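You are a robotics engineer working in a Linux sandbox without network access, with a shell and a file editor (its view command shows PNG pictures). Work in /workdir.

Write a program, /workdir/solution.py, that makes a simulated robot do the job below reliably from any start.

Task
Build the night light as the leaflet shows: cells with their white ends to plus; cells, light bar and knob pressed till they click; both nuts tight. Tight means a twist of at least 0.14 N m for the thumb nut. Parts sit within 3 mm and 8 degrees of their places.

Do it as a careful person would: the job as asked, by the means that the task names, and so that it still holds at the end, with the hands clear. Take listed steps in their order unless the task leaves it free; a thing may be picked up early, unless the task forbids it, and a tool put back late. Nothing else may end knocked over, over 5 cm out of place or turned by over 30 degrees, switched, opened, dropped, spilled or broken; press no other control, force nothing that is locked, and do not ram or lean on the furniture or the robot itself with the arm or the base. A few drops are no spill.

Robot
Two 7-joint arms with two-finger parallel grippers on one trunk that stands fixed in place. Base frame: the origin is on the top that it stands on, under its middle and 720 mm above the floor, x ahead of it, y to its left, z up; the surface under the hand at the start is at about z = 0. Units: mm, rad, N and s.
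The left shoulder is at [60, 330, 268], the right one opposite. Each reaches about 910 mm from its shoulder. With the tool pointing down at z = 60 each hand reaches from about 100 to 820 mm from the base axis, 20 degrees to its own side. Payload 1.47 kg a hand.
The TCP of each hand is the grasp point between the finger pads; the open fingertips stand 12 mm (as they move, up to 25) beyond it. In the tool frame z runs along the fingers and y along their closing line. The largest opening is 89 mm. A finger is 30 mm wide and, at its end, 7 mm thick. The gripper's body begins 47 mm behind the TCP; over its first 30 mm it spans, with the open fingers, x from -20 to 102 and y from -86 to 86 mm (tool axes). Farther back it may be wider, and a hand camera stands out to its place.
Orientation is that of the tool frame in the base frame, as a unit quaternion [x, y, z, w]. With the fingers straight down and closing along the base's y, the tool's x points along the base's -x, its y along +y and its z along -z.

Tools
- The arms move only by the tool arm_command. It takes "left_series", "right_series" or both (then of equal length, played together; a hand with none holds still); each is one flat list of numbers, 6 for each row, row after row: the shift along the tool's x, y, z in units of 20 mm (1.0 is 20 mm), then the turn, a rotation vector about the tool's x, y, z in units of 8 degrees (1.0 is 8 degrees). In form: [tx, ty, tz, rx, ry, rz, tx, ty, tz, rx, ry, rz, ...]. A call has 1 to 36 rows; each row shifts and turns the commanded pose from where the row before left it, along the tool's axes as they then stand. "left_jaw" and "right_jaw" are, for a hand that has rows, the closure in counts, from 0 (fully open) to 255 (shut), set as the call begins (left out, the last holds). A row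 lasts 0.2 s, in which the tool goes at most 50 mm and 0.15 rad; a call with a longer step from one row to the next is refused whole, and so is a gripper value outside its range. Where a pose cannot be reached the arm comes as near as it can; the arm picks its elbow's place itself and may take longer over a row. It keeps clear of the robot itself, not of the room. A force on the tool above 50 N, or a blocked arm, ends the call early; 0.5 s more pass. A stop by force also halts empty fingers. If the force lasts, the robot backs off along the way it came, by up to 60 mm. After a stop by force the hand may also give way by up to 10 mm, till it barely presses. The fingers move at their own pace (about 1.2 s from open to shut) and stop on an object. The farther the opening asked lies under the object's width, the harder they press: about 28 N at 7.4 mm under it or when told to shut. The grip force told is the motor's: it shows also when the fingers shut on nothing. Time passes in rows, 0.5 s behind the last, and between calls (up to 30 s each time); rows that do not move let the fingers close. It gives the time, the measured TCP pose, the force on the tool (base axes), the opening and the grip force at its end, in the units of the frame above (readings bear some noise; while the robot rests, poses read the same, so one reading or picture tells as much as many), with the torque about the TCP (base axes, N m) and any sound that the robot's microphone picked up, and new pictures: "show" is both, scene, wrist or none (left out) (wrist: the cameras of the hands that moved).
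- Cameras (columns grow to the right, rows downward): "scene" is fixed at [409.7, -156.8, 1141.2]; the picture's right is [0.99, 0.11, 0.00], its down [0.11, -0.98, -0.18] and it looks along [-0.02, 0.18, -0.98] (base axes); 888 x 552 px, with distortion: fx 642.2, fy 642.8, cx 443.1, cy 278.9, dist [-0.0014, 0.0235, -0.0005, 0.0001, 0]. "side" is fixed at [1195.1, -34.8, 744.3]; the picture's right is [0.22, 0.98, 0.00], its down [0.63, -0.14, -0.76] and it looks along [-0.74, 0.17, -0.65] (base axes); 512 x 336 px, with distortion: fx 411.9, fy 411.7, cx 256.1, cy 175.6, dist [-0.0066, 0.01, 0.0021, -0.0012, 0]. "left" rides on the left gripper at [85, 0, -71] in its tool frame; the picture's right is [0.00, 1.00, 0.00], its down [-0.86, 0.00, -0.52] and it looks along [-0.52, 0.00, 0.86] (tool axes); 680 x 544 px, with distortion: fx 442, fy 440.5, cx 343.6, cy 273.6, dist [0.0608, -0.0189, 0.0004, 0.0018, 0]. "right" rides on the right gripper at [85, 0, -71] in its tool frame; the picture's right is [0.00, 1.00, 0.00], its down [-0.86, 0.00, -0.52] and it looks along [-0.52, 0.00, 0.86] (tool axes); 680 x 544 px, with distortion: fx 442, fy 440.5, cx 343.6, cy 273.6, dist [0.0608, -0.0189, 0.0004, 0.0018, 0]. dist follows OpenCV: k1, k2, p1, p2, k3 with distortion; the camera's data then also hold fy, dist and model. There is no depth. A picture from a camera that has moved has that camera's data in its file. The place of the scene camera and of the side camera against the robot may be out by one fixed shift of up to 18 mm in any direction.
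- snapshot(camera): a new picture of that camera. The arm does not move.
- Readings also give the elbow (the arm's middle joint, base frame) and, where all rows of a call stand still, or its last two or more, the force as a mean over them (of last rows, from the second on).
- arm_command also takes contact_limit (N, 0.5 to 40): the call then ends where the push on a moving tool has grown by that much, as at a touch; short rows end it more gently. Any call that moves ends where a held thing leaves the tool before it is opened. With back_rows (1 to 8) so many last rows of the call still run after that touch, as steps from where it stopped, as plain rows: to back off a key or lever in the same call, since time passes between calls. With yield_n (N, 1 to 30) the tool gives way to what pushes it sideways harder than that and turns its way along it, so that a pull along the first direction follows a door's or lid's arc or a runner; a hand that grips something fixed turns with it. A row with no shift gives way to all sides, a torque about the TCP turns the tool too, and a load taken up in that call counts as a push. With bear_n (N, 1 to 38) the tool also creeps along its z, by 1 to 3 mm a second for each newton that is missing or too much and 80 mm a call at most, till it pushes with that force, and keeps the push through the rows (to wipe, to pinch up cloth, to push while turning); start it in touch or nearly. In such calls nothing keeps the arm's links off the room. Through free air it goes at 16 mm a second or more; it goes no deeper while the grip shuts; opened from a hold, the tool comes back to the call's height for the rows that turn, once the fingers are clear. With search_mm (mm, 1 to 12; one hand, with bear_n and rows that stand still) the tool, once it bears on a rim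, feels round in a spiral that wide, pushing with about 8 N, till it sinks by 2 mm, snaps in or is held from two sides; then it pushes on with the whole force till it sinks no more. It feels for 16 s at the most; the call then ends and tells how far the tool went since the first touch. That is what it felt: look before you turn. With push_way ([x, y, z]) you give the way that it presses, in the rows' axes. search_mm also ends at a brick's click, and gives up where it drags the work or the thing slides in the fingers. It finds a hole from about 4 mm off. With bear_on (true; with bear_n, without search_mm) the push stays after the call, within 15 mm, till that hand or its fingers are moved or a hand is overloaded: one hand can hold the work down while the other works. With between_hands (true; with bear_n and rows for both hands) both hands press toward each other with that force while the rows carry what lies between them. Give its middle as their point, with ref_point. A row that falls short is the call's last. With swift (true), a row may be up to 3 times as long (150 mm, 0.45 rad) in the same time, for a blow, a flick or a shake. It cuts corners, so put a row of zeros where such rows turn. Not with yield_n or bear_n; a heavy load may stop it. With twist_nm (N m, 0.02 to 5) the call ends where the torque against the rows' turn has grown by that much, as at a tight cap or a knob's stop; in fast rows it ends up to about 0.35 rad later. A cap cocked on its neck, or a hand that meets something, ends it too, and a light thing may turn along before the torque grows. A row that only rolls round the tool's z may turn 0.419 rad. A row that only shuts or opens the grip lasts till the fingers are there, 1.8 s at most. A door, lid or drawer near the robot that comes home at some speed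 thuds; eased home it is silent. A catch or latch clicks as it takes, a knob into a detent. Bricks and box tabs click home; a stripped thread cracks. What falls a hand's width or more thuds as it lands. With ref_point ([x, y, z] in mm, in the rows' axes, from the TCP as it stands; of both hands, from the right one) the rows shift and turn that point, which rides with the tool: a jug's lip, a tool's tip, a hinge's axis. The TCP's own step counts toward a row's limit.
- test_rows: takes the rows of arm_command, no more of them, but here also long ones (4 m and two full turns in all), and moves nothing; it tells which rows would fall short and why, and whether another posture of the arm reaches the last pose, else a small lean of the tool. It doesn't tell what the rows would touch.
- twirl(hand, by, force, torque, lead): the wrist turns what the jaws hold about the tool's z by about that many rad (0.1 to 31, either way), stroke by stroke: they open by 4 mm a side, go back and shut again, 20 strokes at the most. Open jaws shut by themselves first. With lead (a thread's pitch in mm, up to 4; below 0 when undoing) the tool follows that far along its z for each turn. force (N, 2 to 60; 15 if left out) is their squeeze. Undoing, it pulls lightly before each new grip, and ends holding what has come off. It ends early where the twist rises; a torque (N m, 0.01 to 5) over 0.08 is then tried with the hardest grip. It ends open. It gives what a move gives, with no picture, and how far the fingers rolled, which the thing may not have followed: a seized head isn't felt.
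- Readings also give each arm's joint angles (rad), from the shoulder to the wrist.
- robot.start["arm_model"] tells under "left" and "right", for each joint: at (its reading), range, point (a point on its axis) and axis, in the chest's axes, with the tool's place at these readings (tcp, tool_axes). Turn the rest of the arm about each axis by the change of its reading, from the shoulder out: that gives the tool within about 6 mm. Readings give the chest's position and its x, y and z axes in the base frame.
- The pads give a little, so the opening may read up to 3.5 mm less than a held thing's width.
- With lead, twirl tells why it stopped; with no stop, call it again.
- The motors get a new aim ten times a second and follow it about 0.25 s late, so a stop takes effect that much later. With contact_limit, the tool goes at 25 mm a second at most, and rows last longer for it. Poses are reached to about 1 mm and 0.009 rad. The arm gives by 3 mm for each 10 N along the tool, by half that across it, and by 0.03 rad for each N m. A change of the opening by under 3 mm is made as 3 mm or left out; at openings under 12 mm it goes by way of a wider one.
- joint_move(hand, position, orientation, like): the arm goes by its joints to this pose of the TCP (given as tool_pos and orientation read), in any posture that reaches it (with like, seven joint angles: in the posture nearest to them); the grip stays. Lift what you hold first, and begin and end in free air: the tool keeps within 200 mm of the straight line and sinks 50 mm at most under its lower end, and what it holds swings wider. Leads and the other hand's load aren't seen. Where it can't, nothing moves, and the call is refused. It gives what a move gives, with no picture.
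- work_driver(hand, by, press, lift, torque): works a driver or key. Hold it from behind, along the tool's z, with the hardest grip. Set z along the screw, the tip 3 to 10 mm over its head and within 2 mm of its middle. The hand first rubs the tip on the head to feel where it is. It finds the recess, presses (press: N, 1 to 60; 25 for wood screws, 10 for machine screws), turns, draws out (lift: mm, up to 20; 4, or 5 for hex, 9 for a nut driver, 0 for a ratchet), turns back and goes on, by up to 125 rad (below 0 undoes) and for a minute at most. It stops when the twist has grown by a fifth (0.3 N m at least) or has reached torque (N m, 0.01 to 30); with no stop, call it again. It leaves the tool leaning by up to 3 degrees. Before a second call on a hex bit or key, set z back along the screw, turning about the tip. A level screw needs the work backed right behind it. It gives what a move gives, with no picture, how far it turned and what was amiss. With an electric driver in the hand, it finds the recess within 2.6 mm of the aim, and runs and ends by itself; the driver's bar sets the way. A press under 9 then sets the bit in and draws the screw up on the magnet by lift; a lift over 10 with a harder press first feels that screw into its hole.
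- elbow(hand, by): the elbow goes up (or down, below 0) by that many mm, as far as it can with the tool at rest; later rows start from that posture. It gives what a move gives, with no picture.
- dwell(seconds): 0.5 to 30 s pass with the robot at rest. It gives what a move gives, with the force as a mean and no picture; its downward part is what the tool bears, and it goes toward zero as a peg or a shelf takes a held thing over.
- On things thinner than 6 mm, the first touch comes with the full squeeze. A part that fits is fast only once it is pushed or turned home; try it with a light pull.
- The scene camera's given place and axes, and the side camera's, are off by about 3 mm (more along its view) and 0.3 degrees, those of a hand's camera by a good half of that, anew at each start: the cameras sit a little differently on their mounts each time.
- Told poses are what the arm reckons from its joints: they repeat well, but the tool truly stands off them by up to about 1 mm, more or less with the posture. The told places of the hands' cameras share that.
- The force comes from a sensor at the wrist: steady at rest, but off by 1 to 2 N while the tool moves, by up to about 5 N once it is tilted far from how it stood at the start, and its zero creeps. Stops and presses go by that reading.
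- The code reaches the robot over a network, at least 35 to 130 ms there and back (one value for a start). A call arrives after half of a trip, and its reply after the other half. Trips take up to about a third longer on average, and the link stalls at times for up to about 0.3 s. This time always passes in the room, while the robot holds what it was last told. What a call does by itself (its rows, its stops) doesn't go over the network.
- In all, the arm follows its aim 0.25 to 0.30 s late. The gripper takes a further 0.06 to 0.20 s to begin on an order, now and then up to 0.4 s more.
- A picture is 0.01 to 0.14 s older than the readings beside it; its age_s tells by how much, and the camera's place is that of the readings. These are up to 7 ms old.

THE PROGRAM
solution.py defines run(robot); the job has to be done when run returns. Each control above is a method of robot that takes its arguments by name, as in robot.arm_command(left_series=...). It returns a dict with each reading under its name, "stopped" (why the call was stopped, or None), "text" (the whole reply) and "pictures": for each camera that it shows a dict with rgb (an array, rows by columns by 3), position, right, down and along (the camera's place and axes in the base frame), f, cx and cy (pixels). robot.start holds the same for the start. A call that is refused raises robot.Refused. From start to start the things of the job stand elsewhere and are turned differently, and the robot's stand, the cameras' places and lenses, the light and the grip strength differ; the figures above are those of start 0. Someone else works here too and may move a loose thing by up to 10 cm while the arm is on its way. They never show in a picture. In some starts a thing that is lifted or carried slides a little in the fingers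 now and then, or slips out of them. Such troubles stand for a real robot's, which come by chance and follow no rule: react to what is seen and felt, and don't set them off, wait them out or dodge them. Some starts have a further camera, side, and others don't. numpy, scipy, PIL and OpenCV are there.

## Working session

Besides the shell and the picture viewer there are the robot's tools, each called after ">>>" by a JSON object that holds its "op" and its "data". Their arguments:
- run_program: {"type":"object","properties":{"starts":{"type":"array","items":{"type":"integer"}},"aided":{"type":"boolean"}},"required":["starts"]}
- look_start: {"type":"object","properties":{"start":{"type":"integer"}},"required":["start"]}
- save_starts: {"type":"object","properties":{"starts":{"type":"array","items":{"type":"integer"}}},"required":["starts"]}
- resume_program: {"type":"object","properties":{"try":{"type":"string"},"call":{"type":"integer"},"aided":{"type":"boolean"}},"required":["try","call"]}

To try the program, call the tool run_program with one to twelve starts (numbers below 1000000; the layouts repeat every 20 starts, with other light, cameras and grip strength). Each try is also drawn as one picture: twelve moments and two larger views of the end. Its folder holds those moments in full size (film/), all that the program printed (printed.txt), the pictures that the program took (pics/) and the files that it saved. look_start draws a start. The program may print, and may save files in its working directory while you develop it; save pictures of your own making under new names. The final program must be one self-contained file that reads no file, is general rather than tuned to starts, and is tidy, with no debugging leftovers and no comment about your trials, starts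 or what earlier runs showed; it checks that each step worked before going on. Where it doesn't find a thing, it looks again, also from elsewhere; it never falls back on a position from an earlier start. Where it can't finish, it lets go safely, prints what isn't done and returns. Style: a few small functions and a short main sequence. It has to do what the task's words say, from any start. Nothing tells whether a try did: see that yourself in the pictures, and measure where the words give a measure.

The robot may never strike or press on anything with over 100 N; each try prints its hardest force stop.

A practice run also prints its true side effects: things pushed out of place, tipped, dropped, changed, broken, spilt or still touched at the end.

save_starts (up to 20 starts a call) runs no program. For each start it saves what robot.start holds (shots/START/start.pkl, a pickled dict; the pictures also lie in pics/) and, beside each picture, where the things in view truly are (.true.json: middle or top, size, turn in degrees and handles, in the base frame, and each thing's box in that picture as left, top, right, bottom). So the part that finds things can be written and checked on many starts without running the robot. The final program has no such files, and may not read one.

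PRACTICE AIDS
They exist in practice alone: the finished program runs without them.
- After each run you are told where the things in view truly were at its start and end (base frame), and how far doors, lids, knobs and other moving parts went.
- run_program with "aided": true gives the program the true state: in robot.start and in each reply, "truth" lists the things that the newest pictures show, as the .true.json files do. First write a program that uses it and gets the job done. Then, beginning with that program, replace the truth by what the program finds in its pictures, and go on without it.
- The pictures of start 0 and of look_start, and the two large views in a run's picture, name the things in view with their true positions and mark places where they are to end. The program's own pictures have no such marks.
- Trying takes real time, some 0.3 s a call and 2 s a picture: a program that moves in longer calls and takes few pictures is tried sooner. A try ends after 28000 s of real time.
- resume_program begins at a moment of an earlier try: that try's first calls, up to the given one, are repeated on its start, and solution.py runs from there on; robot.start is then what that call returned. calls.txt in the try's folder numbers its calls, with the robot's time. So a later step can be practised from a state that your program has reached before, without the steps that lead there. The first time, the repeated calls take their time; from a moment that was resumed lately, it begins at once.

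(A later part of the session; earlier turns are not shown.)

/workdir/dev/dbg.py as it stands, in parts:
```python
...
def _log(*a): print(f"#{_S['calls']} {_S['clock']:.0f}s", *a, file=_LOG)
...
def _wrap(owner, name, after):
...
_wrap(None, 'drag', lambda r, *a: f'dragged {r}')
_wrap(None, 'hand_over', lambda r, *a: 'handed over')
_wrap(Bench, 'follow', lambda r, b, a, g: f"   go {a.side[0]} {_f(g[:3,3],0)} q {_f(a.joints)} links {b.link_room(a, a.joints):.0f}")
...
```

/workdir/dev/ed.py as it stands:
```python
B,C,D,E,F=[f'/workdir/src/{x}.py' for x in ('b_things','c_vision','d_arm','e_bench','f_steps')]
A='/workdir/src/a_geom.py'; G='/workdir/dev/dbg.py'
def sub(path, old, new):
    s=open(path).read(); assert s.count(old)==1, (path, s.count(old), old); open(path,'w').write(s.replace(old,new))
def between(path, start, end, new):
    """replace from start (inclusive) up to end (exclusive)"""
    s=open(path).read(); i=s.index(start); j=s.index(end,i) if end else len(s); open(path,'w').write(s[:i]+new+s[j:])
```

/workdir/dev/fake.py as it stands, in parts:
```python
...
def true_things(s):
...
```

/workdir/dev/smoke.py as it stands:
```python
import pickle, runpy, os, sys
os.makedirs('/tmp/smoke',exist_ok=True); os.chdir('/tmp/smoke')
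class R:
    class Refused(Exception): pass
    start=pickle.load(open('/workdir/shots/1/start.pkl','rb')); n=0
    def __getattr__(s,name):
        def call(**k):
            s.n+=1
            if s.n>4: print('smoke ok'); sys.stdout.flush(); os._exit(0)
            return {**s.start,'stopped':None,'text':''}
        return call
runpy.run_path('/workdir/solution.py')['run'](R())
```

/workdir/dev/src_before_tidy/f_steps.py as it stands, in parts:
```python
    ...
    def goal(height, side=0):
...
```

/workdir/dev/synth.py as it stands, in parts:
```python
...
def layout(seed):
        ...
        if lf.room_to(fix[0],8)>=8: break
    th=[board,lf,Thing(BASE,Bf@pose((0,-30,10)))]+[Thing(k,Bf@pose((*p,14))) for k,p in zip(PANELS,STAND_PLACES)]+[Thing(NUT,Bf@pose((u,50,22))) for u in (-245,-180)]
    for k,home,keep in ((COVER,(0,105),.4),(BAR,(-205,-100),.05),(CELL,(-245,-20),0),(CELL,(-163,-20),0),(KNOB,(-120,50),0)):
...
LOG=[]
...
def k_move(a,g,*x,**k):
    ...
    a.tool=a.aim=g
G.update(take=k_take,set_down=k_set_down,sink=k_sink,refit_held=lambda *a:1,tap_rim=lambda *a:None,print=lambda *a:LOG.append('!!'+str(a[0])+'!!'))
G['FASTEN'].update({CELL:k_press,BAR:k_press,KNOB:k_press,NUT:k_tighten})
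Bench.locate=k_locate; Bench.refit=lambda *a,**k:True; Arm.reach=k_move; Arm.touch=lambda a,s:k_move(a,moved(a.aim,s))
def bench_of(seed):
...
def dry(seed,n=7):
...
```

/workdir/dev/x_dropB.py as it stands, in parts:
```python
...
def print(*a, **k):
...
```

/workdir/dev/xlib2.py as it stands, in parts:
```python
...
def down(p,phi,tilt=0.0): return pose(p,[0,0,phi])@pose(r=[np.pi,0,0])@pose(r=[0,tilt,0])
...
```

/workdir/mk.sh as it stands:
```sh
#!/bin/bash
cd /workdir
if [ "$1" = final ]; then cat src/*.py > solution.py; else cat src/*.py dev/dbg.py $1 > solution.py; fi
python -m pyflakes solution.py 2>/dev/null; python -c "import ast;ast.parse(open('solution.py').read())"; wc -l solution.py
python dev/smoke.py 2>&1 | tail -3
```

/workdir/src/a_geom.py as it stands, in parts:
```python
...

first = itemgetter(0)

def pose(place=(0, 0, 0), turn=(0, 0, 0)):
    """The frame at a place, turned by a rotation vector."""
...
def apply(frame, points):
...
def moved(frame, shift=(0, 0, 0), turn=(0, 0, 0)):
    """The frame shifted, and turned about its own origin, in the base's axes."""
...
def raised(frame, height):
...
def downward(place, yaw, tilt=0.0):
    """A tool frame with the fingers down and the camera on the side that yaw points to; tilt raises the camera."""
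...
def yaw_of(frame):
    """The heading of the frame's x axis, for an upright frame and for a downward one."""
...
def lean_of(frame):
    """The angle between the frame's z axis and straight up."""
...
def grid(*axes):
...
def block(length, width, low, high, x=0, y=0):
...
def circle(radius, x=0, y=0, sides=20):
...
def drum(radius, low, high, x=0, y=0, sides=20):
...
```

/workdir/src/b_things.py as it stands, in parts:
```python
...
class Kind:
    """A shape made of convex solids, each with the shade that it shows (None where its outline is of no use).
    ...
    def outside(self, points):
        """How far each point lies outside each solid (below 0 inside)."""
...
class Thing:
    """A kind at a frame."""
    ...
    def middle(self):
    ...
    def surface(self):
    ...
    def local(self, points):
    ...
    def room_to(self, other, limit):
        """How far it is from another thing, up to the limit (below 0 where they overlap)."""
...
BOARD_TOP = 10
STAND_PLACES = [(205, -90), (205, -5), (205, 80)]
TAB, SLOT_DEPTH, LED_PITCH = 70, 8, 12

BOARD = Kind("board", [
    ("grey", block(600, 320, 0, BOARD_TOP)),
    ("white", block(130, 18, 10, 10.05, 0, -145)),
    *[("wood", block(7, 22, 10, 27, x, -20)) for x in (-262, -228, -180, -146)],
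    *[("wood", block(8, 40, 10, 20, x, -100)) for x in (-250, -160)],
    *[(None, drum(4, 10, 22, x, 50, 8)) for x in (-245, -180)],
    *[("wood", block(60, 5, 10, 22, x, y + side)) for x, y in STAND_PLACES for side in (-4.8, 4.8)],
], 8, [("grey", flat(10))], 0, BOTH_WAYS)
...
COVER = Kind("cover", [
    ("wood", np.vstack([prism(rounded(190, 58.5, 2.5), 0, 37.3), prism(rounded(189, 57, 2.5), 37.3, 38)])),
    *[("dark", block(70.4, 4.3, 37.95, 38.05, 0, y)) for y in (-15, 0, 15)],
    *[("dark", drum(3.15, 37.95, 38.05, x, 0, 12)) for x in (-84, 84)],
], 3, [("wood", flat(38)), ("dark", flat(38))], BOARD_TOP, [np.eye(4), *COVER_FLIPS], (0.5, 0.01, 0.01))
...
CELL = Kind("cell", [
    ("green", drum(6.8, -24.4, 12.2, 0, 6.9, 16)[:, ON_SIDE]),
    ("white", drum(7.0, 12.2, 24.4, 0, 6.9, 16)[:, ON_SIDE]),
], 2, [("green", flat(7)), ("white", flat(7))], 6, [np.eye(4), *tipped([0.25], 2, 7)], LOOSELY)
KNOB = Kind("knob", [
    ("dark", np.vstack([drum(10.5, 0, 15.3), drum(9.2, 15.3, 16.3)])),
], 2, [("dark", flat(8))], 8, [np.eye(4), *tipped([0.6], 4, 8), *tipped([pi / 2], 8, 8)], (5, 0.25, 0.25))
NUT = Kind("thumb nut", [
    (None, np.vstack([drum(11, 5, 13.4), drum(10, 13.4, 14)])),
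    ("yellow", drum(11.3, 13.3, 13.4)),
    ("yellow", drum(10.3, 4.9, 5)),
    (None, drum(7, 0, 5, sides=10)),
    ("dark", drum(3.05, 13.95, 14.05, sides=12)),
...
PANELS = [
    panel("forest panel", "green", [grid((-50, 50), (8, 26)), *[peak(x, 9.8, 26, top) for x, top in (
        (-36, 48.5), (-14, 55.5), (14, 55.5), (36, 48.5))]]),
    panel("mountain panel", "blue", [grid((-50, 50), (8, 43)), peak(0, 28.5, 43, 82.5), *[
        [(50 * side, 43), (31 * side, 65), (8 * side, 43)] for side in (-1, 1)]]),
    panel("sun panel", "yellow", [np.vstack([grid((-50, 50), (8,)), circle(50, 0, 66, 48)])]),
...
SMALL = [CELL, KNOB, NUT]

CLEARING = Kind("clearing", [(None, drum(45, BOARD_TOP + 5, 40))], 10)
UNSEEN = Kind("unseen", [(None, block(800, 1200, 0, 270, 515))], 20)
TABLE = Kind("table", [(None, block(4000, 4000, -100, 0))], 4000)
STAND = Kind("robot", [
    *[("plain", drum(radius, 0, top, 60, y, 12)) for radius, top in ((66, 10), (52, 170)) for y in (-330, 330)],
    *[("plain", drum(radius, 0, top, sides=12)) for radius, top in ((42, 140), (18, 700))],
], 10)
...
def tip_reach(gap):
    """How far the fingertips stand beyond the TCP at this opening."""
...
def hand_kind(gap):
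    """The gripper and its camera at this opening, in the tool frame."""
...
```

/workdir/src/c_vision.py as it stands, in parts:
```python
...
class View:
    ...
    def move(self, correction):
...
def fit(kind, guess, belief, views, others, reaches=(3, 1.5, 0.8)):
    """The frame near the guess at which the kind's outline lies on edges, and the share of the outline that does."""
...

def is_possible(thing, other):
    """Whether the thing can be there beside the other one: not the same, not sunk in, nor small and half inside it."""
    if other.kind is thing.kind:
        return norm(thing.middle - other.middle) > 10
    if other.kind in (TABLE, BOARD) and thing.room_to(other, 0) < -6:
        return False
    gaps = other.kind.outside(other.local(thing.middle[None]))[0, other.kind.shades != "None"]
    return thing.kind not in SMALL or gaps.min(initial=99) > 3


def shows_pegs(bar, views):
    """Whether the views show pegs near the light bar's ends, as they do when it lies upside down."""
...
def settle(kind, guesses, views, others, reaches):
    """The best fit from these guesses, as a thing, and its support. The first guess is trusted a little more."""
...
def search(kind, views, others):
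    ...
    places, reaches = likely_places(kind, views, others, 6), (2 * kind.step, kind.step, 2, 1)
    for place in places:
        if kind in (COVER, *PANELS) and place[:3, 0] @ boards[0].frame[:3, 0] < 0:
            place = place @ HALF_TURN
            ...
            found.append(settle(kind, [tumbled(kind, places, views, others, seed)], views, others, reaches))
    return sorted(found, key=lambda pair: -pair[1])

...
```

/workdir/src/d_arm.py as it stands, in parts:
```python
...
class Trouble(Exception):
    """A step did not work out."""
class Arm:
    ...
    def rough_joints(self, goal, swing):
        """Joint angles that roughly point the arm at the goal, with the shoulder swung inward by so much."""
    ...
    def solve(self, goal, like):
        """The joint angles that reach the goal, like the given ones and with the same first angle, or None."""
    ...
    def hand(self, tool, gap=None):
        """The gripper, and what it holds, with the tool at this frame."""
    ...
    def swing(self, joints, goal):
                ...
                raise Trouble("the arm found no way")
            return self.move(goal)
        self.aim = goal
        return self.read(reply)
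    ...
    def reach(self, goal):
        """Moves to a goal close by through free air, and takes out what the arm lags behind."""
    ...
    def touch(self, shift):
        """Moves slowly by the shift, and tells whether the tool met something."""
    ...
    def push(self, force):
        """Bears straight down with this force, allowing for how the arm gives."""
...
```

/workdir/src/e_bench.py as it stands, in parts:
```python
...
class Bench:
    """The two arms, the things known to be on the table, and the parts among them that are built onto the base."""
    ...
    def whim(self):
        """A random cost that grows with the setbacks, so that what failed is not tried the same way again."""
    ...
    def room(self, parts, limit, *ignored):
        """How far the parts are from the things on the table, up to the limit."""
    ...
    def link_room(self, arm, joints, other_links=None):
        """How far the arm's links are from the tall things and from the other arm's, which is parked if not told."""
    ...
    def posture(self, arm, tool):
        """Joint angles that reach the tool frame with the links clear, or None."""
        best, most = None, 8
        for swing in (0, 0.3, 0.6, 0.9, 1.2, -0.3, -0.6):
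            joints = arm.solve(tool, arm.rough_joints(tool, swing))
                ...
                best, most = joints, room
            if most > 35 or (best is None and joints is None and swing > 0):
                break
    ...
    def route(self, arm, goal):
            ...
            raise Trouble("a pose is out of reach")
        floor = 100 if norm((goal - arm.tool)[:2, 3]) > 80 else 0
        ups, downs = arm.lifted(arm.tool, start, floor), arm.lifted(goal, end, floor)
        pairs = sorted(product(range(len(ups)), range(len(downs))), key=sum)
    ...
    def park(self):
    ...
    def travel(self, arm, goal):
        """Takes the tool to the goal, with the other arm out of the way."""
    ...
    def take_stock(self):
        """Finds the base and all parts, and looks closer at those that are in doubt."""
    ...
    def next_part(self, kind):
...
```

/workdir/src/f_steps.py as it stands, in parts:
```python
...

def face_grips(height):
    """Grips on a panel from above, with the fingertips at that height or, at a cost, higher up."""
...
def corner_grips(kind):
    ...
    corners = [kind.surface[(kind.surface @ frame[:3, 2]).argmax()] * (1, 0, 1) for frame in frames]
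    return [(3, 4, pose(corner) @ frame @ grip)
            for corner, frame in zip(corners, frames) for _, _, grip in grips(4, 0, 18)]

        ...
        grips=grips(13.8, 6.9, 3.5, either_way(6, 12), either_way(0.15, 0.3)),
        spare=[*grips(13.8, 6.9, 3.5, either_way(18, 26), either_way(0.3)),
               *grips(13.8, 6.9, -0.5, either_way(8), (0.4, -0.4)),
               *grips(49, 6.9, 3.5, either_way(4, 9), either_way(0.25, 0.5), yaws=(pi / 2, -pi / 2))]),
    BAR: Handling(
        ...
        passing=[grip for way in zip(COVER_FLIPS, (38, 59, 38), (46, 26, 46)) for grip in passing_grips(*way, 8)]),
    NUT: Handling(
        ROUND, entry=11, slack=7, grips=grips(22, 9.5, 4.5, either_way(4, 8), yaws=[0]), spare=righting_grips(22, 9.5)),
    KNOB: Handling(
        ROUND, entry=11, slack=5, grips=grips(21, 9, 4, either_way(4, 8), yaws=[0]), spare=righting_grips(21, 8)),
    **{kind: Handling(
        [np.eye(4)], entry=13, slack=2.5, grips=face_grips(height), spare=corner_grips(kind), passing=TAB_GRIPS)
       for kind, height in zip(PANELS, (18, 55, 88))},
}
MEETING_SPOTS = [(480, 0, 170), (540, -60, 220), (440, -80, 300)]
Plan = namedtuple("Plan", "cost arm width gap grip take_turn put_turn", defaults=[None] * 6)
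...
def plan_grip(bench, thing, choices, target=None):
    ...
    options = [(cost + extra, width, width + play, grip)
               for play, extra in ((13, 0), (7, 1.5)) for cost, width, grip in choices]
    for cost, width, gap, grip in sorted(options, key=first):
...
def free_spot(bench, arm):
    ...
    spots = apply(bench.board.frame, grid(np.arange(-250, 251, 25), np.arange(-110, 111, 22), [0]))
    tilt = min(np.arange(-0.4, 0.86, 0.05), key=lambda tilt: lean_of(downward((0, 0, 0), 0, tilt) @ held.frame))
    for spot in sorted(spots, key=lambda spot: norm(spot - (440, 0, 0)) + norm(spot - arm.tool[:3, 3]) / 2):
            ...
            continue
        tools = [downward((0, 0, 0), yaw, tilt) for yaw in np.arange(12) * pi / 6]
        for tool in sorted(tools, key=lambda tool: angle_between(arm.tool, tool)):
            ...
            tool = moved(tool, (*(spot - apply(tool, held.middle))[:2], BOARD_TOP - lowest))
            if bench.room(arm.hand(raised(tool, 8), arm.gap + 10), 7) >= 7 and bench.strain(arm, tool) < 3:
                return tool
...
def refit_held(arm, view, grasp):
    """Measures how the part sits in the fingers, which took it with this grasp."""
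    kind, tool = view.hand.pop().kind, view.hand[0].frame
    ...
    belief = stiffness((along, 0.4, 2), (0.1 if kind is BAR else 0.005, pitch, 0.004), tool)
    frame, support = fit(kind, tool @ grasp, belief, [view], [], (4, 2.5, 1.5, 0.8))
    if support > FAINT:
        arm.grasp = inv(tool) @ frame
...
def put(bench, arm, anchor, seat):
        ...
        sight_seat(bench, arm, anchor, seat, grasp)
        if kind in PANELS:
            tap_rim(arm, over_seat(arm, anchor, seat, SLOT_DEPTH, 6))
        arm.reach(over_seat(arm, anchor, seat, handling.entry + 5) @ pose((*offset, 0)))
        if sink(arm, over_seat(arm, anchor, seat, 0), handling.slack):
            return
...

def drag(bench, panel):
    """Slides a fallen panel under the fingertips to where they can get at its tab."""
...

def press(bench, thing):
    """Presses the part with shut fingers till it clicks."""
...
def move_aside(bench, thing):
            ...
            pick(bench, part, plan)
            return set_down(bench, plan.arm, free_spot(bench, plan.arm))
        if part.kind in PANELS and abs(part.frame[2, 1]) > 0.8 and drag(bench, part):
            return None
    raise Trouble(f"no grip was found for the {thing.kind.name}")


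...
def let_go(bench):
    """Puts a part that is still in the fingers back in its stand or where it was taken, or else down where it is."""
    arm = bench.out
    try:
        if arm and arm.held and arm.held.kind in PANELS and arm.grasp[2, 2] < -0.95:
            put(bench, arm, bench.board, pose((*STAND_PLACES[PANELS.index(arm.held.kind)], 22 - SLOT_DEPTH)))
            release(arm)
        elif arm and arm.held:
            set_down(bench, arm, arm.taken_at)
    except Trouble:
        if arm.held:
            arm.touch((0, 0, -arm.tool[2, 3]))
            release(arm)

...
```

```bash
cd /workdir; PYTHONPATH=dev python - <<'EOF'
from ed import *
# slides
sub(F,'''    """Measures how the part sits in the fingers, which took it with this grasp."""''','''    """Measures how the part sits in the fingers, which took it with this grasp. A tall one may have slid far down."""''')
sub(F,'''    frame, support = fit(kind, tool @ grasp, belief, [view], [], (4, 2.5, 1.5, 0.8))
''','''    guesses = [tool @ pose((0, 0, slide)) @ grasp for slide in range(0, 36 if kind in (COVER, *PANELS) else 1, 5)]
    frame, support = max((fit(kind, guess, belief, [view], [], (4, 2.5, 1.5, 0.8)) for guess in guesses), key=second)
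''')
sub(A,'first = itemgetter(0)','first, second = itemgetter(0), itemgetter(1)')
sub(C,'return sorted(found, key=lambda pair: -pair[1])','return sorted(found, key=second, reverse=True)')
# let go: straight up first
sub(F,'''    arm = bench.out
    try:
        if arm and arm.held and arm.held.kind in PANELS and arm.grasp[2, 2] < -0.95:
            put(bench, arm, bench.board, pose((*STAND_PLACES[PANELS.index(arm.held.kind)], 22 - SLOT_DEPTH)))
            release(arm)
        elif arm and arm.held:
            set_down(bench, arm, arm.taken_at)
''','''    arm = bench.out
    if not (arm and arm.held):
        return
    try:
        arm.move(raised(arm.tool, 40), 5)
        if arm.held.kind in PANELS and arm.grasp[2, 2] < -0.95:
            put(bench, arm, bench.board, STANDS[PANELS.index(arm.held.kind)])
            release(arm)
        else:
            set_down(bench, arm, arm.taken_at)
''')
sub(B,'''STAND_PLACES = [(205, -90), (205, -5), (205, 80)]
TAB, SLOT_DEPTH, LED_PITCH = 70, 8, 12
''','''TAB, SLOT_DEPTH, LED_PITCH = 70, 8, 12
STANDS = [pose((205, y, 22 - SLOT_DEPTH)) for y in (-90, -5, 80)]
''')
sub(B,'''    *[("wood", block(60, 5, 10, 22, x, y + side)) for x, y in STAND_PLACES for side in (-4.8, 4.8)],''','''    *[("wood", apply(stand, block(60, 5, -4, SLOT_DEPTH, 0, side))) for stand in STANDS for side in (-4.8, 4.8)],''')
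# possibility
between(C,'def is_possible','def shows_pegs','''def is_possible(thing, other):
    """Whether the thing can be there beside the other one: not the same, not sunk in, nor small and half inside it."""
    if other.kind is thing.kind:
        return norm(thing.middle - other.middle) > 10
    gaps = other.kind.outside(other.local(thing.middle[None]))[0]
    if other.kind in (TABLE, BOARD) and (thing.room_to(other, 0) < -6 or gaps[0] < -1):
        return False
    return thing.kind not in SMALL or gaps[other.kind.shades != "None"].min(initial=99) > 3


''')
sub(C,'''    for place in places:
        if kind in (COVER''','''    if kind in PANELS:
        found += [settle(kind, [boards[0].frame @ stand for stand in STANDS], views, others, reaches)]
    for place in places:
        if kind in (COVER''')
# travel height
sub(E,'''        floor = 100 if norm((goal - arm.tool)[:2, 3]) > 80 else 0
''','''        hang = 10 + abs(arm.grasp[2, 3]) if arm.held and arm.held.kind in PANELS else 0
        floor = 100 + hang if norm((goal - arm.tool)[:2, 3]) > 80 else 0
''')
# reach feels contact
sub(D,'''        self.move(goal)
        for _ in range(3):''','''        if self.move(goal, contact_limit=8):
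            raise Trouble("something is in the way")
        for _ in range(3):''')
# clearings
sub(B,'''CLEARING = Kind("clearing", [(None, drum(45, BOARD_TOP + 5, 40))], 10)''','''CLEARINGS = [Kind("clearing", [(None, drum(radius, BOARD_TOP + 5, 40))], 10) for radius in (45, 30, 15)]''')
between(F,'    tilt = min(np.arange(-0.4, 0.86','        tools = [downward((0, 0, 0), yaw, tilt)','''    tilt = min(np.arange(-0.4, 0.86, 0.05), key=lambda t: lean_of(downward((0, 0, 0), 0, t) @ held.frame) + abs(t) / 9)
    spots = sorted(spots, key=lambda spot: norm(spot - (440, 0, 0)) + norm(spot - arm.tool[:3, 3]) / 2)
    for (clearing, strain), spot in product(zip(CLEARINGS, (3, 6, 99)), spots):
        if bench.room([Thing(clearing, pose(spot))], 4) < 4:
            continue
''')
sub(F,'bench.strain(arm, tool) < 3:','bench.strain(arm, tool) < strain:')
# end grips
sub(F,'''def face_grips(height):''','''def end_grips(length):
    """Grips on the two ends of a round part that lies on its side."""
    options = grips(length, 0, 3, either_way(6, 12), yaws=(pi / 2, -pi / 2))
    return [(cost + 20, width, pose((0, 0, length / 2), (0, pi / 2, 0)) @ grip) for cost, width, grip in options]


def face_grips(height):''')
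sub(F,'''    NUT: Handling(
        ROUND, entry=11, slack=7, grips=grips(22, 9.5, 4.5, either_way(4, 8), yaws=[0]), spare=righting_grips(22, 9.5)),
    KNOB: Handling(
        ROUND, entry=11, slack=5, grips=grips(21, 9, 4, either_way(4, 8), yaws=[0]), spare=righting_grips(21, 8)),
''','''    NUT: Handling(
        ROUND, entry=11, slack=7,
        grips=grips(22, 9.5, 4.5, either_way(4, 8), yaws=[0]),
        spare=righting_grips(22, 9.5) + end_grips(14)),
    KNOB: Handling(
        ROUND, entry=11, slack=5,
        grips=grips(21, 9, 4, either_way(4, 8), yaws=[0]),
        spare=righting_grips(21, 8) + end_grips(16.3)),
''')
sub(F,'''    return [(3, 4, pose(corner) @ frame @ grip)
            for corner, frame in zip(corners, frames) for _, _, grip in grips(4, 0, 18)]''','''    return [(cost, 4, pose(corner) @ frame @ grip) for corner, frame in zip(corners, frames)
            for cost, beyond in ((3, 18), (12, 10)) for _, _, grip in grips(4, 0, beyond)]''')
EOF
sed -i 's/\[Thing(k,Bf@pose((\*p,14))) for k,p in zip(PANELS,STAND_PLACES)\]/[Thing(k,Bf@p) for k,p in zip(PANELS,STANDS)]/' dev/synth.py
./mk.sh; cd dev; (python synth.py 63 94 149 171 275 291 53 173 9 > /tmp/s1.txt &  python synth.py 47 57 66 70 196 224 82 236 84 12 > /tmp/s2.txt; wait); cut -c1-420 /tmp/s1.txt /tmp/s2.txt
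```

```text
1639 solution.py
smoke ok
63 ok | cel:r7 cel:r1 > cel:r1 lig:r1 cov:r1 thu:r0 thu:r0 kno:r0 | 17s
94 ok | cel:l1 > cel:l1 cel:l1 lig:l1 cov:l1 thu:l0 thu:l0 kno:l0 | 10s
149 ok | cel:l1 > cel:l1 cel:l1 lig:l5 cov:l1 thu:l0 thu:l0 kno:l0 | 16s
171 ok | cel:l1 cel:l2 > cel:l1 lig:l2 cov:l1 thu:l0 thu:l0 kno:l0 | 11s
275 ok | cel:r3 > cel:r1 cel:r0 lig:r3 cov:r0 thu:r0 thu:l1 kno:l0 | 17s
291 ok | cel:l1 > cel:l1 cel:l1 lig:r4 cov:r0 thu:l1 thu:l0 kno:l2 | 15s
53 FAIL the cell could not be put in its place | cel:l1 > cel:l1 !!a pose is out of reach!! !!a pose is out of reach!! !!a pose is out of reach!! !!a pose is out of reach!! !!no clear way was found!! !!a pose is out of reach!! | 43s | B[417.   7.] lea(65,299,5) cov(0,105,0) lig(-261,-114,-37) cel(-379,72,-40) cel(-127,-28,-122) kno(-389,-81,-35)
173 ok | cel:l3 !!a pose is out of reach!! !!a pose is out of reach!! cel:l7 > cel:l2 lig:r2 cov:r0 thu:l1 thu:l0 kno:l0 | 31s | B[417.   7.] lea(12,297,-0) cov(0,105,0) lig(-164,-137,-41) cel(-328,-111,-82) cel(-373,52,-110) kno(-116,-62,112)
9 FAIL the knob could not be put in its place | cel:r2 cel:r1 > cel:r1 lig:r0 cov:r0 thu:r0 thu:l1 !!no grip was found for the knob!! !!no grip was found for the knob!! !!no grip was found for the knob!! !!no grip was found for the knob!! !!no grip was found for the knob!! !!no grip was found for the knob!! | 83s | B[490. 100.] lea(-66,288,-4) cov(-0,105,-0) lig(-292,-124,61) cel(-322,-85,79) cel(-131,-137,-147) kno(
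47 ok | cel:l0 > cel:l1 cel:r2 lig:r1 cov:r0 thu:r0 thu:l1 kno:l21 > kno:l3 > kno:l0 | 22s
57 ok | cel:r1 cel:r1 lig:r1 cov:r0 thu:r0 thu:l1 kno:l21 > kno:l3 > kno:l0 | 19s
66 ok | cel:l1 cel:l5 lig:r2 cov:r0 thu:r0 thu:l1 kno:l20 > kno:l3 > kno:l0 | 22s
70 FAIL the knob could not be put in its place | cel:l1 cel:l3 lig:l0 cov:l1 thu:l0 thu:l0 !!no grip was found for the knob!! !!no grip was found for the knob!! !!no grip was found for the knob!! !!no grip was found for the knob!! !!no grip was found for the knob!! !!no grip was found for the knob!! | 34s | B[453.  42.] lea(66,298,5) cov(0,105,0) lig(-197,-133,18) cel(-215,83,61) cel(-343,-144,116) kno(-249,-0,113)
196 ok | cel:r1 cel:r1 lig:r1 cov:r0 thu:r0 thu:l1 kno:l21 > kno:l4 > kno:l0 for:l1 mou:l3 sun:l1 | 21s
224 FAIL the knob could not be put in its place | cel:r3 > cel:r1 cel:r1 lig:r3 cov:r0 thu:r0 thu:r0 !!no grip was found for the knob!! !!no grip was found for the knob!! !!no grip was found for the knob!! !!no grip was found for the knob!! !!no grip was found for the knob!! !!no grip was found for the knob!! | 37s | B[490.   0.] lea(-52,309,-4) cov(0,105,-0) lig(-158,-129,-20) cel(-202,-42,123) cel(-388,108,-67) kno
82 FAIL the cell could not be put in its place | !!no grip was found for the cell!! !!no grip was found for the cell!! !!no grip was found for the cell!! !!no grip was found for the cell!! !!no grip was found for the cell!! !!no grip was found for the cell!! | 30s | B[490. 100.] lea(-95,290,-0) cov(-0,105,-0) lig(-159,-144,35) cel(-332,-18,-65) cel(-199,-27,142) kno(-42,-145,-18)
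236 FAIL the cell could not be put in its place | !!no grip was found for the cell!! !!no grip was found for the cell!! !!no grip was found for the cell!! !!no grip was found for the cell!! !!no grip was found for the cell!! !!no grip was found for the cell!! | 32s | B[490. 100.] lea(-48,299,-3) cov(-0,105,-0) lig(-199,-121,-162) cel(-198,-35,-35) cel(-158,25,-154) kno(-276,-83,-164)
84 FAIL the cell could not be put in its place | !!no grip was found for the cell!! !!no grip was found for the cell!! !!no grip was found for the cell!! !!no grip was found for the cell!! !!no grip was found for the cell!! !!no grip was found for the cell!! | 35s | B[490. 100.] lea(-58,314,2) cov(-0,105,-0) lig(-313,-92,-96) cel(161,32,-37) cel(-110,66,125) kno(-140,-124,-96)
12 FAIL the cell could not be put in its place | cel:l1 !!no grip was found for the cell!! !!no grip was found for the cell!! !!no grip was found for the cell!! !!no grip was found for the cell!! !!no grip was found for the cell!! !!no grip was found for the cell!! | 21s | B[417.   7.] lea(122,293,-4) cov(0,105,0) lig(-15,-155,-37) cel(-237,126,151) cel(-194,-174,-167) kno(-150,85,80)
```

```bash
cd /workdir/dev; cat top.py; cat > s2.py <<'EOF'
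from fake import *
CR=Kind('cradles',BOARD.solids[2:],3)
for s in range(1,20):
    T=true_things(s); b=[t for t in T if t.kind is BOARD][0]; cr=Thing(CR,b.frame); out=[]
    for t in T:
        if t.kind in (CELL,KNOB):
            r=[(t.room_to(o,60),o.kind.name[:4]) for o in T+[cr,Thing(STAND)] if o is not t and o is not b]
            out.append(f"{t.kind.name}:{min(r)[0]:.0f}{min(r)[1]}")
    print(s,' '.join(out))
EOF
python s2.py; python top.py 9 70 224 82 236 84 12 53
```

```text
from synth import *
def top(b,focus=None,sc=1.0,R=None):
    W,H=int(640*sc),int(470*sc); im=np.full((H,W,3),235,np.uint8); Bi=inv(b.board.frame)
    f=lambda p:np.int32(((apply(Bi,p)[:,:2]*(1,-1))+(450,250))*sc)
    for t in b.things:
        if t.kind in (TABLE,BERTH): continue
        for sh,c in zip(t.kind.shades,t.kind.corners):
            col=dict(grey=(150,140,130),white=(255,255,255),wood=(60,100,170),dark=(30,30,30),green=(0,160,0),yellow=(0,200,230),blue=(200,0,0)).get(sh,(120,120,200))
            cv2.fillConvexPoly(im,cv2.convexHull(f(apply(t.frame,c))),col)
    return im
if __name__=='__main__':
    ims=[]
    for s in map(int,sys.argv[1:]):
        im=top(bench_of(s),sc=.66); cv2.putText(im,str(s),(5,20),0,.7,(0,0,255),2); ims.append(im)
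    sheet_of(ims,4)
1 cell:53crad cell:4crad knob:45leaf
2 cell:29ligh cell:60base knob:16ligh
3 cell:37crad cell:27thum knob:60base
4 cell:28robo cell:28thum knob:28cove
5 cell:47crad cell:23thum knob:41ligh
6 cell:0crad cell:0ligh knob:44thum
7 cell:46crad cell:50thum knob:22crad
8 cell:-1crad cell:45leaf knob:32cove
9 cell:30crad cell:48cell knob:8crad
10 cell:1crad cell:3leaf knob:22base
11 cell:41crad cell:8crad knob:60base
12 cell:37crad cell:60base knob:41leaf
13 cell:46robo cell:1crad knob:18crad
14 cell:2cell cell:2cell knob:60base
15 cell:20crad cell:36crad knob:23leaf
16 cell:47crad cell:1fore knob:8crad
17 cell:60base cell:5ligh knob:3crad
18 cell:32crad cell:3crad knob:26ligh
19 cell:50ligh cell:58thum knob:19crad
```

View /workdir/v/a.png

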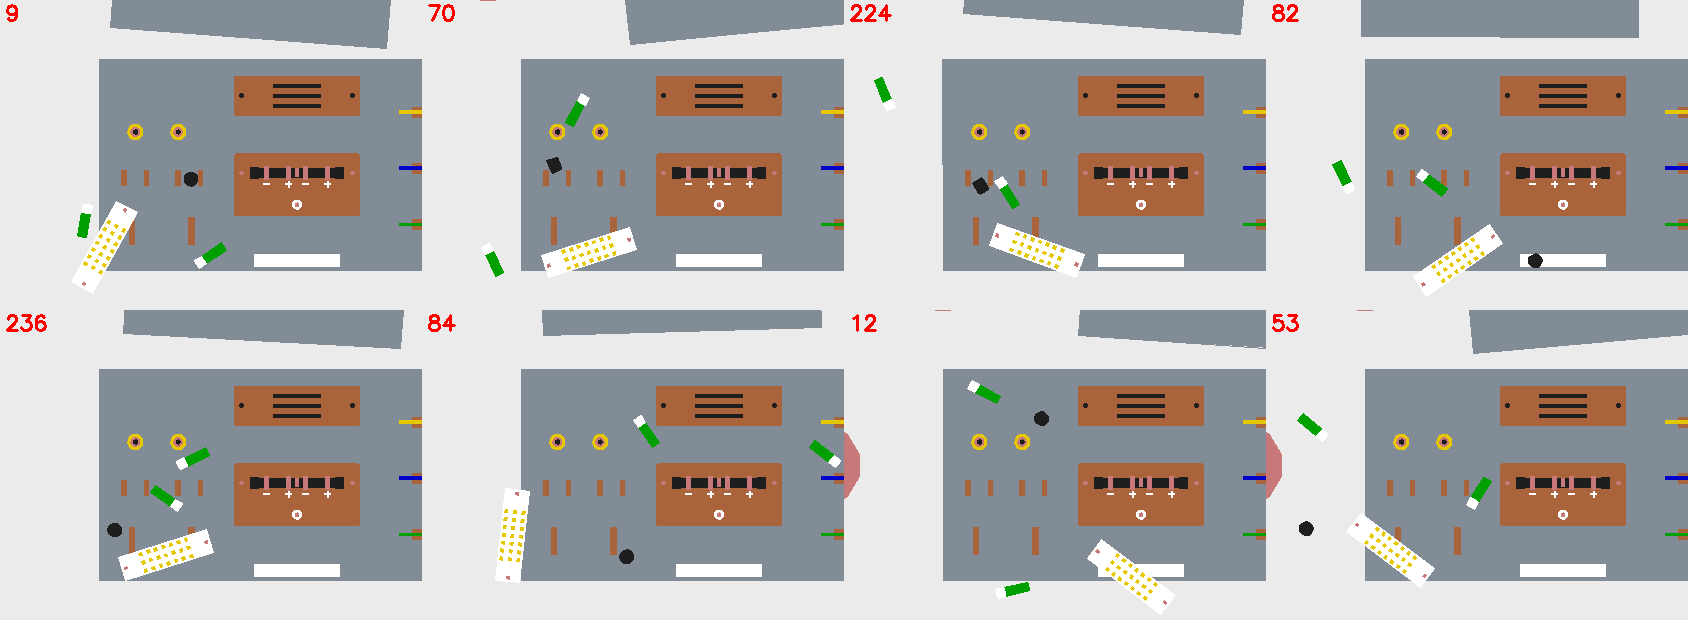

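```bash
cd /workdir/dev; cat > s3.py <<'EOF'
from synth import *
import traceback
_r=Bench.route
def route(b,arm,goal):
    try: return _r(b,arm,goal)
    except Trouble as e:
        st=[f.name for f in traceback.extract_stack()][-5:-1]
        qs=[arm.solve(goal,arm.rough_joints(goal,s)) for s in (0,.3,.6,.9,1.2,-.3,-.6)]
        print(e,st,arm.side,goal[:3,3].round(),goal[:3,2].round(2),[None if q is None else round(b.link_room(arm,q)) for q in qs],flush=True); raise
Bench.route=route
for s in sys.argv[1:]: print(dry(int(s),2))
EOF
python s3.py 53 173 | cut -c1-250
```

```text
a pose is out of reach ['move_aside', 'pick', 'travel', 'follow'] left [  98. -203.   72.] [ 0.02 -0.25 -0.97] [None, None, -23, -45, -33, 13, 20]
a pose is out of reach ['move_aside', 'pick', 'travel', 'follow'] left [  98. -203.   72.] [ 0.02 -0.25 -0.97] [None, None, -23, -45, -33, 13, 20]
a pose is out of reach ['move_aside', 'pick', 'travel', 'follow'] left [  98. -203.   72.] [ 0.02 -0.25 -0.97] [None, None, -23, -45, -33, 13, 20]
a pose is out of reach ['move_aside', 'pick', 'travel', 'follow'] left [  98. -203.   72.] [ 0.02 -0.25 -0.97] [None, None, -23, -45, -33, 13, 20]
no clear way was found ['look_at', 'look_from', 'travel', 'follow'] left [ -43. -210.  181.] [ 0.3   0.   -0.96] [-25, -11, 8, 45, None, -37, -44]
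a pose is out of reach ['move_aside', 'pick', 'travel', 'follow'] left [  97. -198.   70.] [ 0.02 -0.25 -0.97] [None, None, -20, -41, -37, 9, 16]
53 FAIL the cell could not be put in its place | cel:l1 > cel:l1 !!a pose is out of reach!! !!a pose is out of reach!! !!a pose is out of reach!! !!a pose is out of reach!! !!no clear way was found!! !!a pose is out of reach!! | 51s | B[417.   7.] le
a pose is out of reach ['move_aside', 'pick', 'travel', 'follow'] left [ 105. -195.   72.] [ 0.16 -0.35 -0.92] [-8, -23, -27, None, -49, 5, 16]
a pose is out of reach ['move_aside', 'pick', 'travel', 'follow'] left [ 105. -195.   72.] [ 0.16 -0.35 -0.92] [-8, -23, -27, None, -49, 5, 16]
173 ok | cel:l3 !!a pose is out of reach!! !!a pose is out of reach!! cel:l7 > cel:l2 | 24s | B[417.   7.] lea(12,297,-0) cov(0,105,0) lig(-164,-137,-41) cel(-328,-111,-82) cel(-373,52,-110) kno(-116,-62,112)
```

```bash
cd /workdir; PYTHONPATH=dev python - <<'EOF'
from ed import *
sub(E,'''        best, most = None, 8
''','''        best, most, far = None, 8, norm(apply(tool, (0, 0, -250)) - arm.shoulder) > 550
''')
sub(E,'(best is None and joints is None and swing > 0)','(far and best is None and joints is None and swing > 0)')
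sub(F,'''        spare=[*grips(13.8, 6.9, 3.5, either_way(18, 26), either_way(0.3)),''','''        spare=[*grips(13.8, 6.9, 3.5, either_way(18, 26, 31), either_way(0.3)),''')
sub(F,'either_way(4, 9), either_way(0.25, 0.5), yaws','either_way(4, 9, 13), either_way(0.25, 0.5), yaws')
sub(F,'for play, extra in ((13, 0), (7, 1.5))','for play, extra in ((13, 0), (7, 1.5), (4.5, 6))')
sub(F,'''def press(bench, thing):''','''def shove(bench, part):
    """Pushes a small part out of a tight spot with the shut fingers, and tells whether there was room for that."""
    place = (*part.middle[:2], part.surface[:, 2].min() + 3 + tip_reach(0))
    for step, turn in product(bench.dice.permutation(circle(4, sides=36)), np.arange(4) * pi / 2):
        tool, step = downward(place, np.arctan2(step[1], step[0]) + turn), np.r_[step, 0]
        while Thing(hand_kind(0), tool).room_to(part, 2) < 2:
            tool = moved(tool, -step / 4)
        way = [Thing(kind, moved(frame, n * step))
               for n in range(9) for kind, frame in ((hand_kind(0), tool), (part.kind, raised(part.frame, 3)))]
        if bench.room(way[:1] + way[2:], 1, part) < 1:
            continue
        for arm in (arm for arm in bench.arms if bench.strain(arm, tool) < np.inf):
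            arm.grip(0)
            bench.travel(arm, raised(tool, 50))
            arm.reach(raised(tool, 20))
            if not arm.touch((0, 0, -20)):
                arm.touch(8 * step)
                part.frame = moved(part.frame, (arm.tool - tool)[:3, 3] * (1, 1, 0))
            arm.move(raised(arm.aim, 45))
            return True
    return False


def press(bench, thing):''')
sub(F,'''    raise Trouble(f"no grip was found for the {thing.kind.name}")
''','''    if thing.kind not in SMALL or not shove(bench, thing):
        raise Trouble(f"no grip was found for the {thing.kind.name}")
''')
sub(F,'''            return set_down(bench, plan.arm, free_spot(bench, plan.arm))
        if part.kind in PANELS and abs(part.frame[2, 1]) > 0.8 and drag(bench, part):
            return None
''','''            set_down(bench, plan.arm, free_spot(bench, plan.arm))
        if plan.arm or (part.kind in PANELS and abs(part.frame[2, 1]) > 0.8 and drag(bench, part)):
            return
''')
sub(G,"_wrap(None, 'hand_over'","_wrap(None, 'shove', lambda r, *a: f'shoved {r}')\n_wrap(None, 'hand_over'")
sub('/workdir/dev/synth.py',"G.update(take=","_sh=shove\ndef k_shove(b,t):\n    r=_sh(b,t); LOG.append(f'SHOVE{int(r)}'); return r\nG.update(shove=k_shove,take=")
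EOF
./mk.sh; cd dev; (python synth.py 53 173 9 70 > /tmp/s1.txt &  python synth.py 224 82 236 84 12 > /tmp/s2.txt; wait); cut -c1-320 /tmp/s1.txt /tmp/s2.txt
```

```text
1664 solution.py
smoke ok
53 ok | cel:l1 > cel:l1 cel:l4 > cel:l1 lig:l3 cov:l1 thu:l0 thu:l0 kno:l3 | 25s
173 ok | cel:l3 cel:l5 > cel:l1 lig:r2 cov:r0 thu:l1 thu:l0 kno:l0 | 22s
9 FAIL the knob could not be put in its place | cel:r2 cel:r1 > cel:r1 lig:r0 cov:r0 thu:r0 thu:l1 SHOVE0 !!no grip was found for the knob!! SHOVE0 !!no grip was found for the knob!! SHOVE0 !!no grip was found for the knob!! SHOVE0 !!no grip was found for the knob!! SHOVE0 !!no grip was found for the knob!! SHOVE0 !!no
70 FAIL the knob could not be put in its place | cel:l1 cel:l3 lig:l0 cov:l1 thu:l0 thu:l0 SHOVE0 !!no grip was found for the knob!! SHOVE0 !!no grip was found for the knob!! SHOVE0 !!no grip was found for the knob!! SHOVE0 !!no grip was found for the knob!! SHOVE0 !!no grip was found for the knob!! SHOVE0 !!no grip wa
224 FAIL the knob could not be put in its place | cel:r3 > cel:r1 cel:r1 lig:r3 cov:r0 thu:r0 thu:r0 SHOVE0 !!no grip was found for the knob!! SHOVE0 !!no grip was found for the knob!! SHOVE0 !!no grip was found for the knob!! SHOVE0 !!no grip was found for the knob!! SHOVE0 !!no grip was found for the knob!! SHOVE0 !!
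82 FAIL the cell could not be put in its place | SHOVE0 !!no grip was found for the cell!! SHOVE0 !!no grip was found for the cell!! SHOVE0 !!no grip was found for the cell!! SHOVE0 !!no grip was found for the cell!! SHOVE0 !!no grip was found for the cell!! SHOVE0 !!no grip was found for the cell!! | 80s | B[490. 100.
236 ok | cel:l6 > cel:l1 cel:l0 > cel:l1 lig:r1 cov:r0 thu:r0 thu:l1 kno:r1 for:l1 mou:l3 sun:l1 | 22s
84 FAIL the cell could not be put in its place | SHOVE0 !!no grip was found for the cell!! SHOVE0 !!no grip was found for the cell!! SHOVE0 !!no grip was found for the cell!! SHOVE0 !!no grip was found for the cell!! SHOVE0 !!no grip was found for the cell!! SHOVE0 !!no grip was found for the cell!! | 87s | B[490. 100.
12 ok | cel:l1 cel:r2 > cel:l1 lig:l1 cov:l1 thu:l0 thu:l0 kno:l0 for:l1 mou:l3 sun:l1 | 13s
```

```bash
cd /workdir; PYTHONPATH=dev python - <<'EOF'
from ed import *
between(F,'def drag(bench, panel):','def press(bench, thing):','''def drag(bench, part):
    """Slides a small part or a fallen panel under the fingertips to where they can get round it or at its tab."""
    arm, tool = come_over(bench, part, (0, 0), top_of(part) if part.kind in SMALL else part.middle[2] + 2)

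    def frees(shift):
        way = [Thing(thing.kind, moved(thing.frame, shift * share + (0, 0, 3)))
               for share in np.linspace(1, 0.1, 10) for thing in (part, *arm.hand(tool))]
        needs = [Thing(CLEARINGS[1], pose((*way[0].middle[:2], 4)))] if part.kind in SMALL else [
            Thing(hand_kind(TAB + 13), way[0].frame @ grip) for _, _, grip in TAB_GRIPS[:4]]
        return any(bench.room([need], 7, part) >= 7 for need in needs) and bench.room(way, 1, part) >= least

    least = min(1, bench.room([Thing(part.kind, raised(part.frame, 3))], 2, part) - 1)
    shifts = sorted(grid(*[np.arange(-120, 121, 10)] * 2, [0]), key=lambda shift: norm(shift) + 20 * bench.whim())
    shift = next(filter(frees, shifts), None)
    if shift is not None and arm.touch((0, 0, (tool - arm.tool)[2, 3] - 5)):
        arm.push(8)
        arm.move(moved(arm.aim, shift), 4)
        arm.push(0)
        part.frame = moved(part.frame, shift)
    arm.move(raised(arm.aim, 45))
    return shift is not None


''')
sub(F,'not shove(bench, thing)','not drag(bench, thing)')
sub(G,"_wrap(None, 'shove', lambda r, *a: f'shoved {r}')\n","")
sub('/workdir/dev/synth.py',"_sh=shove","_sh=drag")
sub('/workdir/dev/synth.py',"G.update(shove=k_shove,","Arm.push=lambda *a:None\nG.update(drag=k_shove,")
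sub('/workdir/dev/synth.py',"Arm.touch=lambda a,s:k_move(a,moved(a.aim,s))","Arm.touch=lambda a,s:k_move(a,moved(a.aim,s)) or True")
EOF
./mk.sh; cd dev; (python synth.py 9 70 84 > /tmp/s1.txt &  python synth.py 224 82  > /tmp/s2.txt; wait); cut -c1-320 /tmp/s1.txt /tmp/s2.txt; cat x_dropB.py ../dev/mkstate.py
```

```text
1642 solution.py
smoke ok
9 ok | cel:r2 cel:r1 > cel:r1 lig:r0 cov:r0 thu:r0 thu:l1 SHOVE1 kno:l0 | 33s
70 ok | cel:l1 cel:l3 lig:l0 cov:l1 thu:l0 thu:l0 SHOVE1 kno:l3 > kno:l0 | 18s
84 FAIL the cell could not be put in its place | !!the cell is out of reach!! !!the cell is out of reach!! !!the cell is out of reach!! !!the cell is out of reach!! !!the cell is out of reach!! !!the cell is out of reach!! | 58s | B[490. 100.] lea(-58,314,2) cov(-0,105,-0) lig(-313,-92,-96) cel(161,32,-37) cel(-110,66,
224 ok | cel:r3 > cel:r1 cel:r1 lig:r3 cov:r0 thu:r0 thu:r0 SHOVE1 kno:r6 > kno:r0 for:l0 mou:l2 sun:l0 | 29s
82 ok | SHOVE1 cel:r2 cel:r0 lig:r2 cov:r0 thu:r0 thu:l1 kno:l0 | 22s

# ---- drop drill: lets each part fall once on its way, to exercise the recovery
_put, _dropped = put, set()
def put(bench, arm, anchor, seat):
    thing = arm.held
    if thing in _dropped or thing.kind not in _DROP or anchor is not bench.base: return _put(bench, arm, anchor, seat)
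    _dropped.add(thing); rng = np.random.default_rng(int(abs(arm.tool[:3, 3].sum()) * 1000))
    goal = raised(anchor.frame @ seat @ inv(arm.grasp), HANDLING[thing.kind].entry + 30)
    q = bench.posture(arm, goal); f = rng.uniform(0.15, 0.8)
    mid = arm.chain(arm.joints + f * (q - arm.joints))[2]; mid = raised(mid, max(0, max(goal[2, 3], arm.tool[2, 3]) + 10 - mid[2, 3]))
    while bench.room(arm.hand(mid), 12) < 12: mid = raised(mid, 10)
    bench.travel(arm, mid)
    d = (goal - mid)[:3, 3] * (1, 1, 0); d = inv(mid)[:3, :3] @ d / norm(d) * rng.uniform(4, 14)
    arm.held = None; thing.frame = raised(arm.tool @ arm.grasp, (arm.taken_at - arm.tool)[2, 3])
    arm.send([np.r_[d, 0, 0, 0]] * 3, arm.gap + 8); arm.aim = arm.tool; arm.send([STILL] * 5)
    raise Trouble(f"DRILL dropped {thing.kind.name} at {_f(mid[:3, 3], 0)}")
_DROP = PARTS
STEPS = [STEPS[0], STEPS[2], STEPS[3], (NUT, (84, 18, 52)), *STEPS[6:]]
FASTEN[NUT] = lambda bench, nut: True
_install = install
def install(bench, kind, seat):
    try: _install(bench, kind, seat)
    except Trouble as t:
        print('FAILED', t)
        if kind is COVER: raise
import builtins
def print(*a, **k):
    if k or "FAILED" in a or "CRASH" in a: builtins.print(*a, **k)
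"""mkstate.py RUN call : python text that restores the bench as it was at the first view after that call"""
import sys,pickle,numpy as np
r,c=sys.argv[1],int(sys.argv[2]); V=pickle.load(open(f'/workdir/runs/{r}/views.pkl','rb')); d=[v for v in V if v['call']>=c][0]
L=lambda a:np.round(a,6).tolist()
cams={v['side']:L(np.linalg.inv(v['tool'])@v['frame']) for v in V[4:]}
print(f'''
def restore(robot):
    K={{k.name:k for k in (BOARD,LEAFLET,BASE,COVER,BAR,CELL,KNOB,NUT,*PANELS,TABLE,STAND,UNSEEN,BERTH)}}; K['base/c']=COVERED_BASE
    b=Bench(robot); b.things=[Thing(K[n],np.array(F)) for n,F in {[(n,L(F)) for n,F in d['things']]}]
    b.base=[t for t in b.things if t.kind.name=='base'][0]; b.board=b.loose(BOARD)[0]; b.built=[t for t in b.things if b.on_base(t) and t.middle[2]>28]
    for a in b.arms: a.camera=np.array({cams}.get(a.side,CAMERA))
    b.out=a=[a for a in b.arms if a.side=={d['side']!r}][0]; held={d['held'] and (d['held'][0],L(d['held'][1]))}
    if held: a.held=Thing(K[held[0]]); a.grasp=_S['held0']=np.array(held[1]); a.taken_at=a.tool; b.things.append(a.held)
    return b
''')
```

```bash
cd /workdir; cat > dev/x_wedge.py <<'EOF'

# ---- wedge drill
def _wedge(b, t, uv, yaw, choices):
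    b.locate(t); plan = plan_grip(b, t, choices); pick(b, t, plan); a = plan.arm
    F = a.tool @ a.grasp; now = np.arctan2(F[1, 0], F[0, 0]) if t.kind is CELL else np.arctan2(F[1, 1], F[0, 1]); best = None
    for extra in (0, pi):
        T = moved(a.tool, turn=(0, 0, yaw_of(b.board.frame) + yaw + extra - now)); H = Thing(t.kind, T @ a.grasp)
        T = moved(T, (*(apply(b.board.frame, (*uv, 0)) - H.middle)[:2], 10 - H.surface[:, 2].min()))
        c = b.strain(a, T)
        if best is None or c < best[0]: best = (c, T)
    T = best[1]; b.travel(a, raised(T, 45)); a.reach(raised(T, 25)); a.touch((0, 0, -28)); release(a); t.frame = moved(t.frame, (0, 0, 10 - t.surface[:, 2].min()))
    _log('WEDGED', t.kind.name)
def _run(robot):
    b = Bench(robot); b.take_stock()
    for kind, place, uv, yaw in ((KNOB, STEPS[6][1], (-163, -21), 0.2), (CELL, STEPS[0][1], (-204, -22), 2.3)):
        try:
            t = b.next_part(kind); b.locate(t)
            _wedge(b, t, uv, yaw, end_grips(16.3) if kind is KNOB and lean_of(t.frame) > 1 else HANDLING[kind].grips + HANDLING[kind].spare)
            install(b, kind, pose(place))
        except Trouble as e: print('FAILED', e); let_go(b)
    b.park()
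EOF
./mk.sh dev/x_wedge.py
```

```text
1663 solution.py
smoke ok
```

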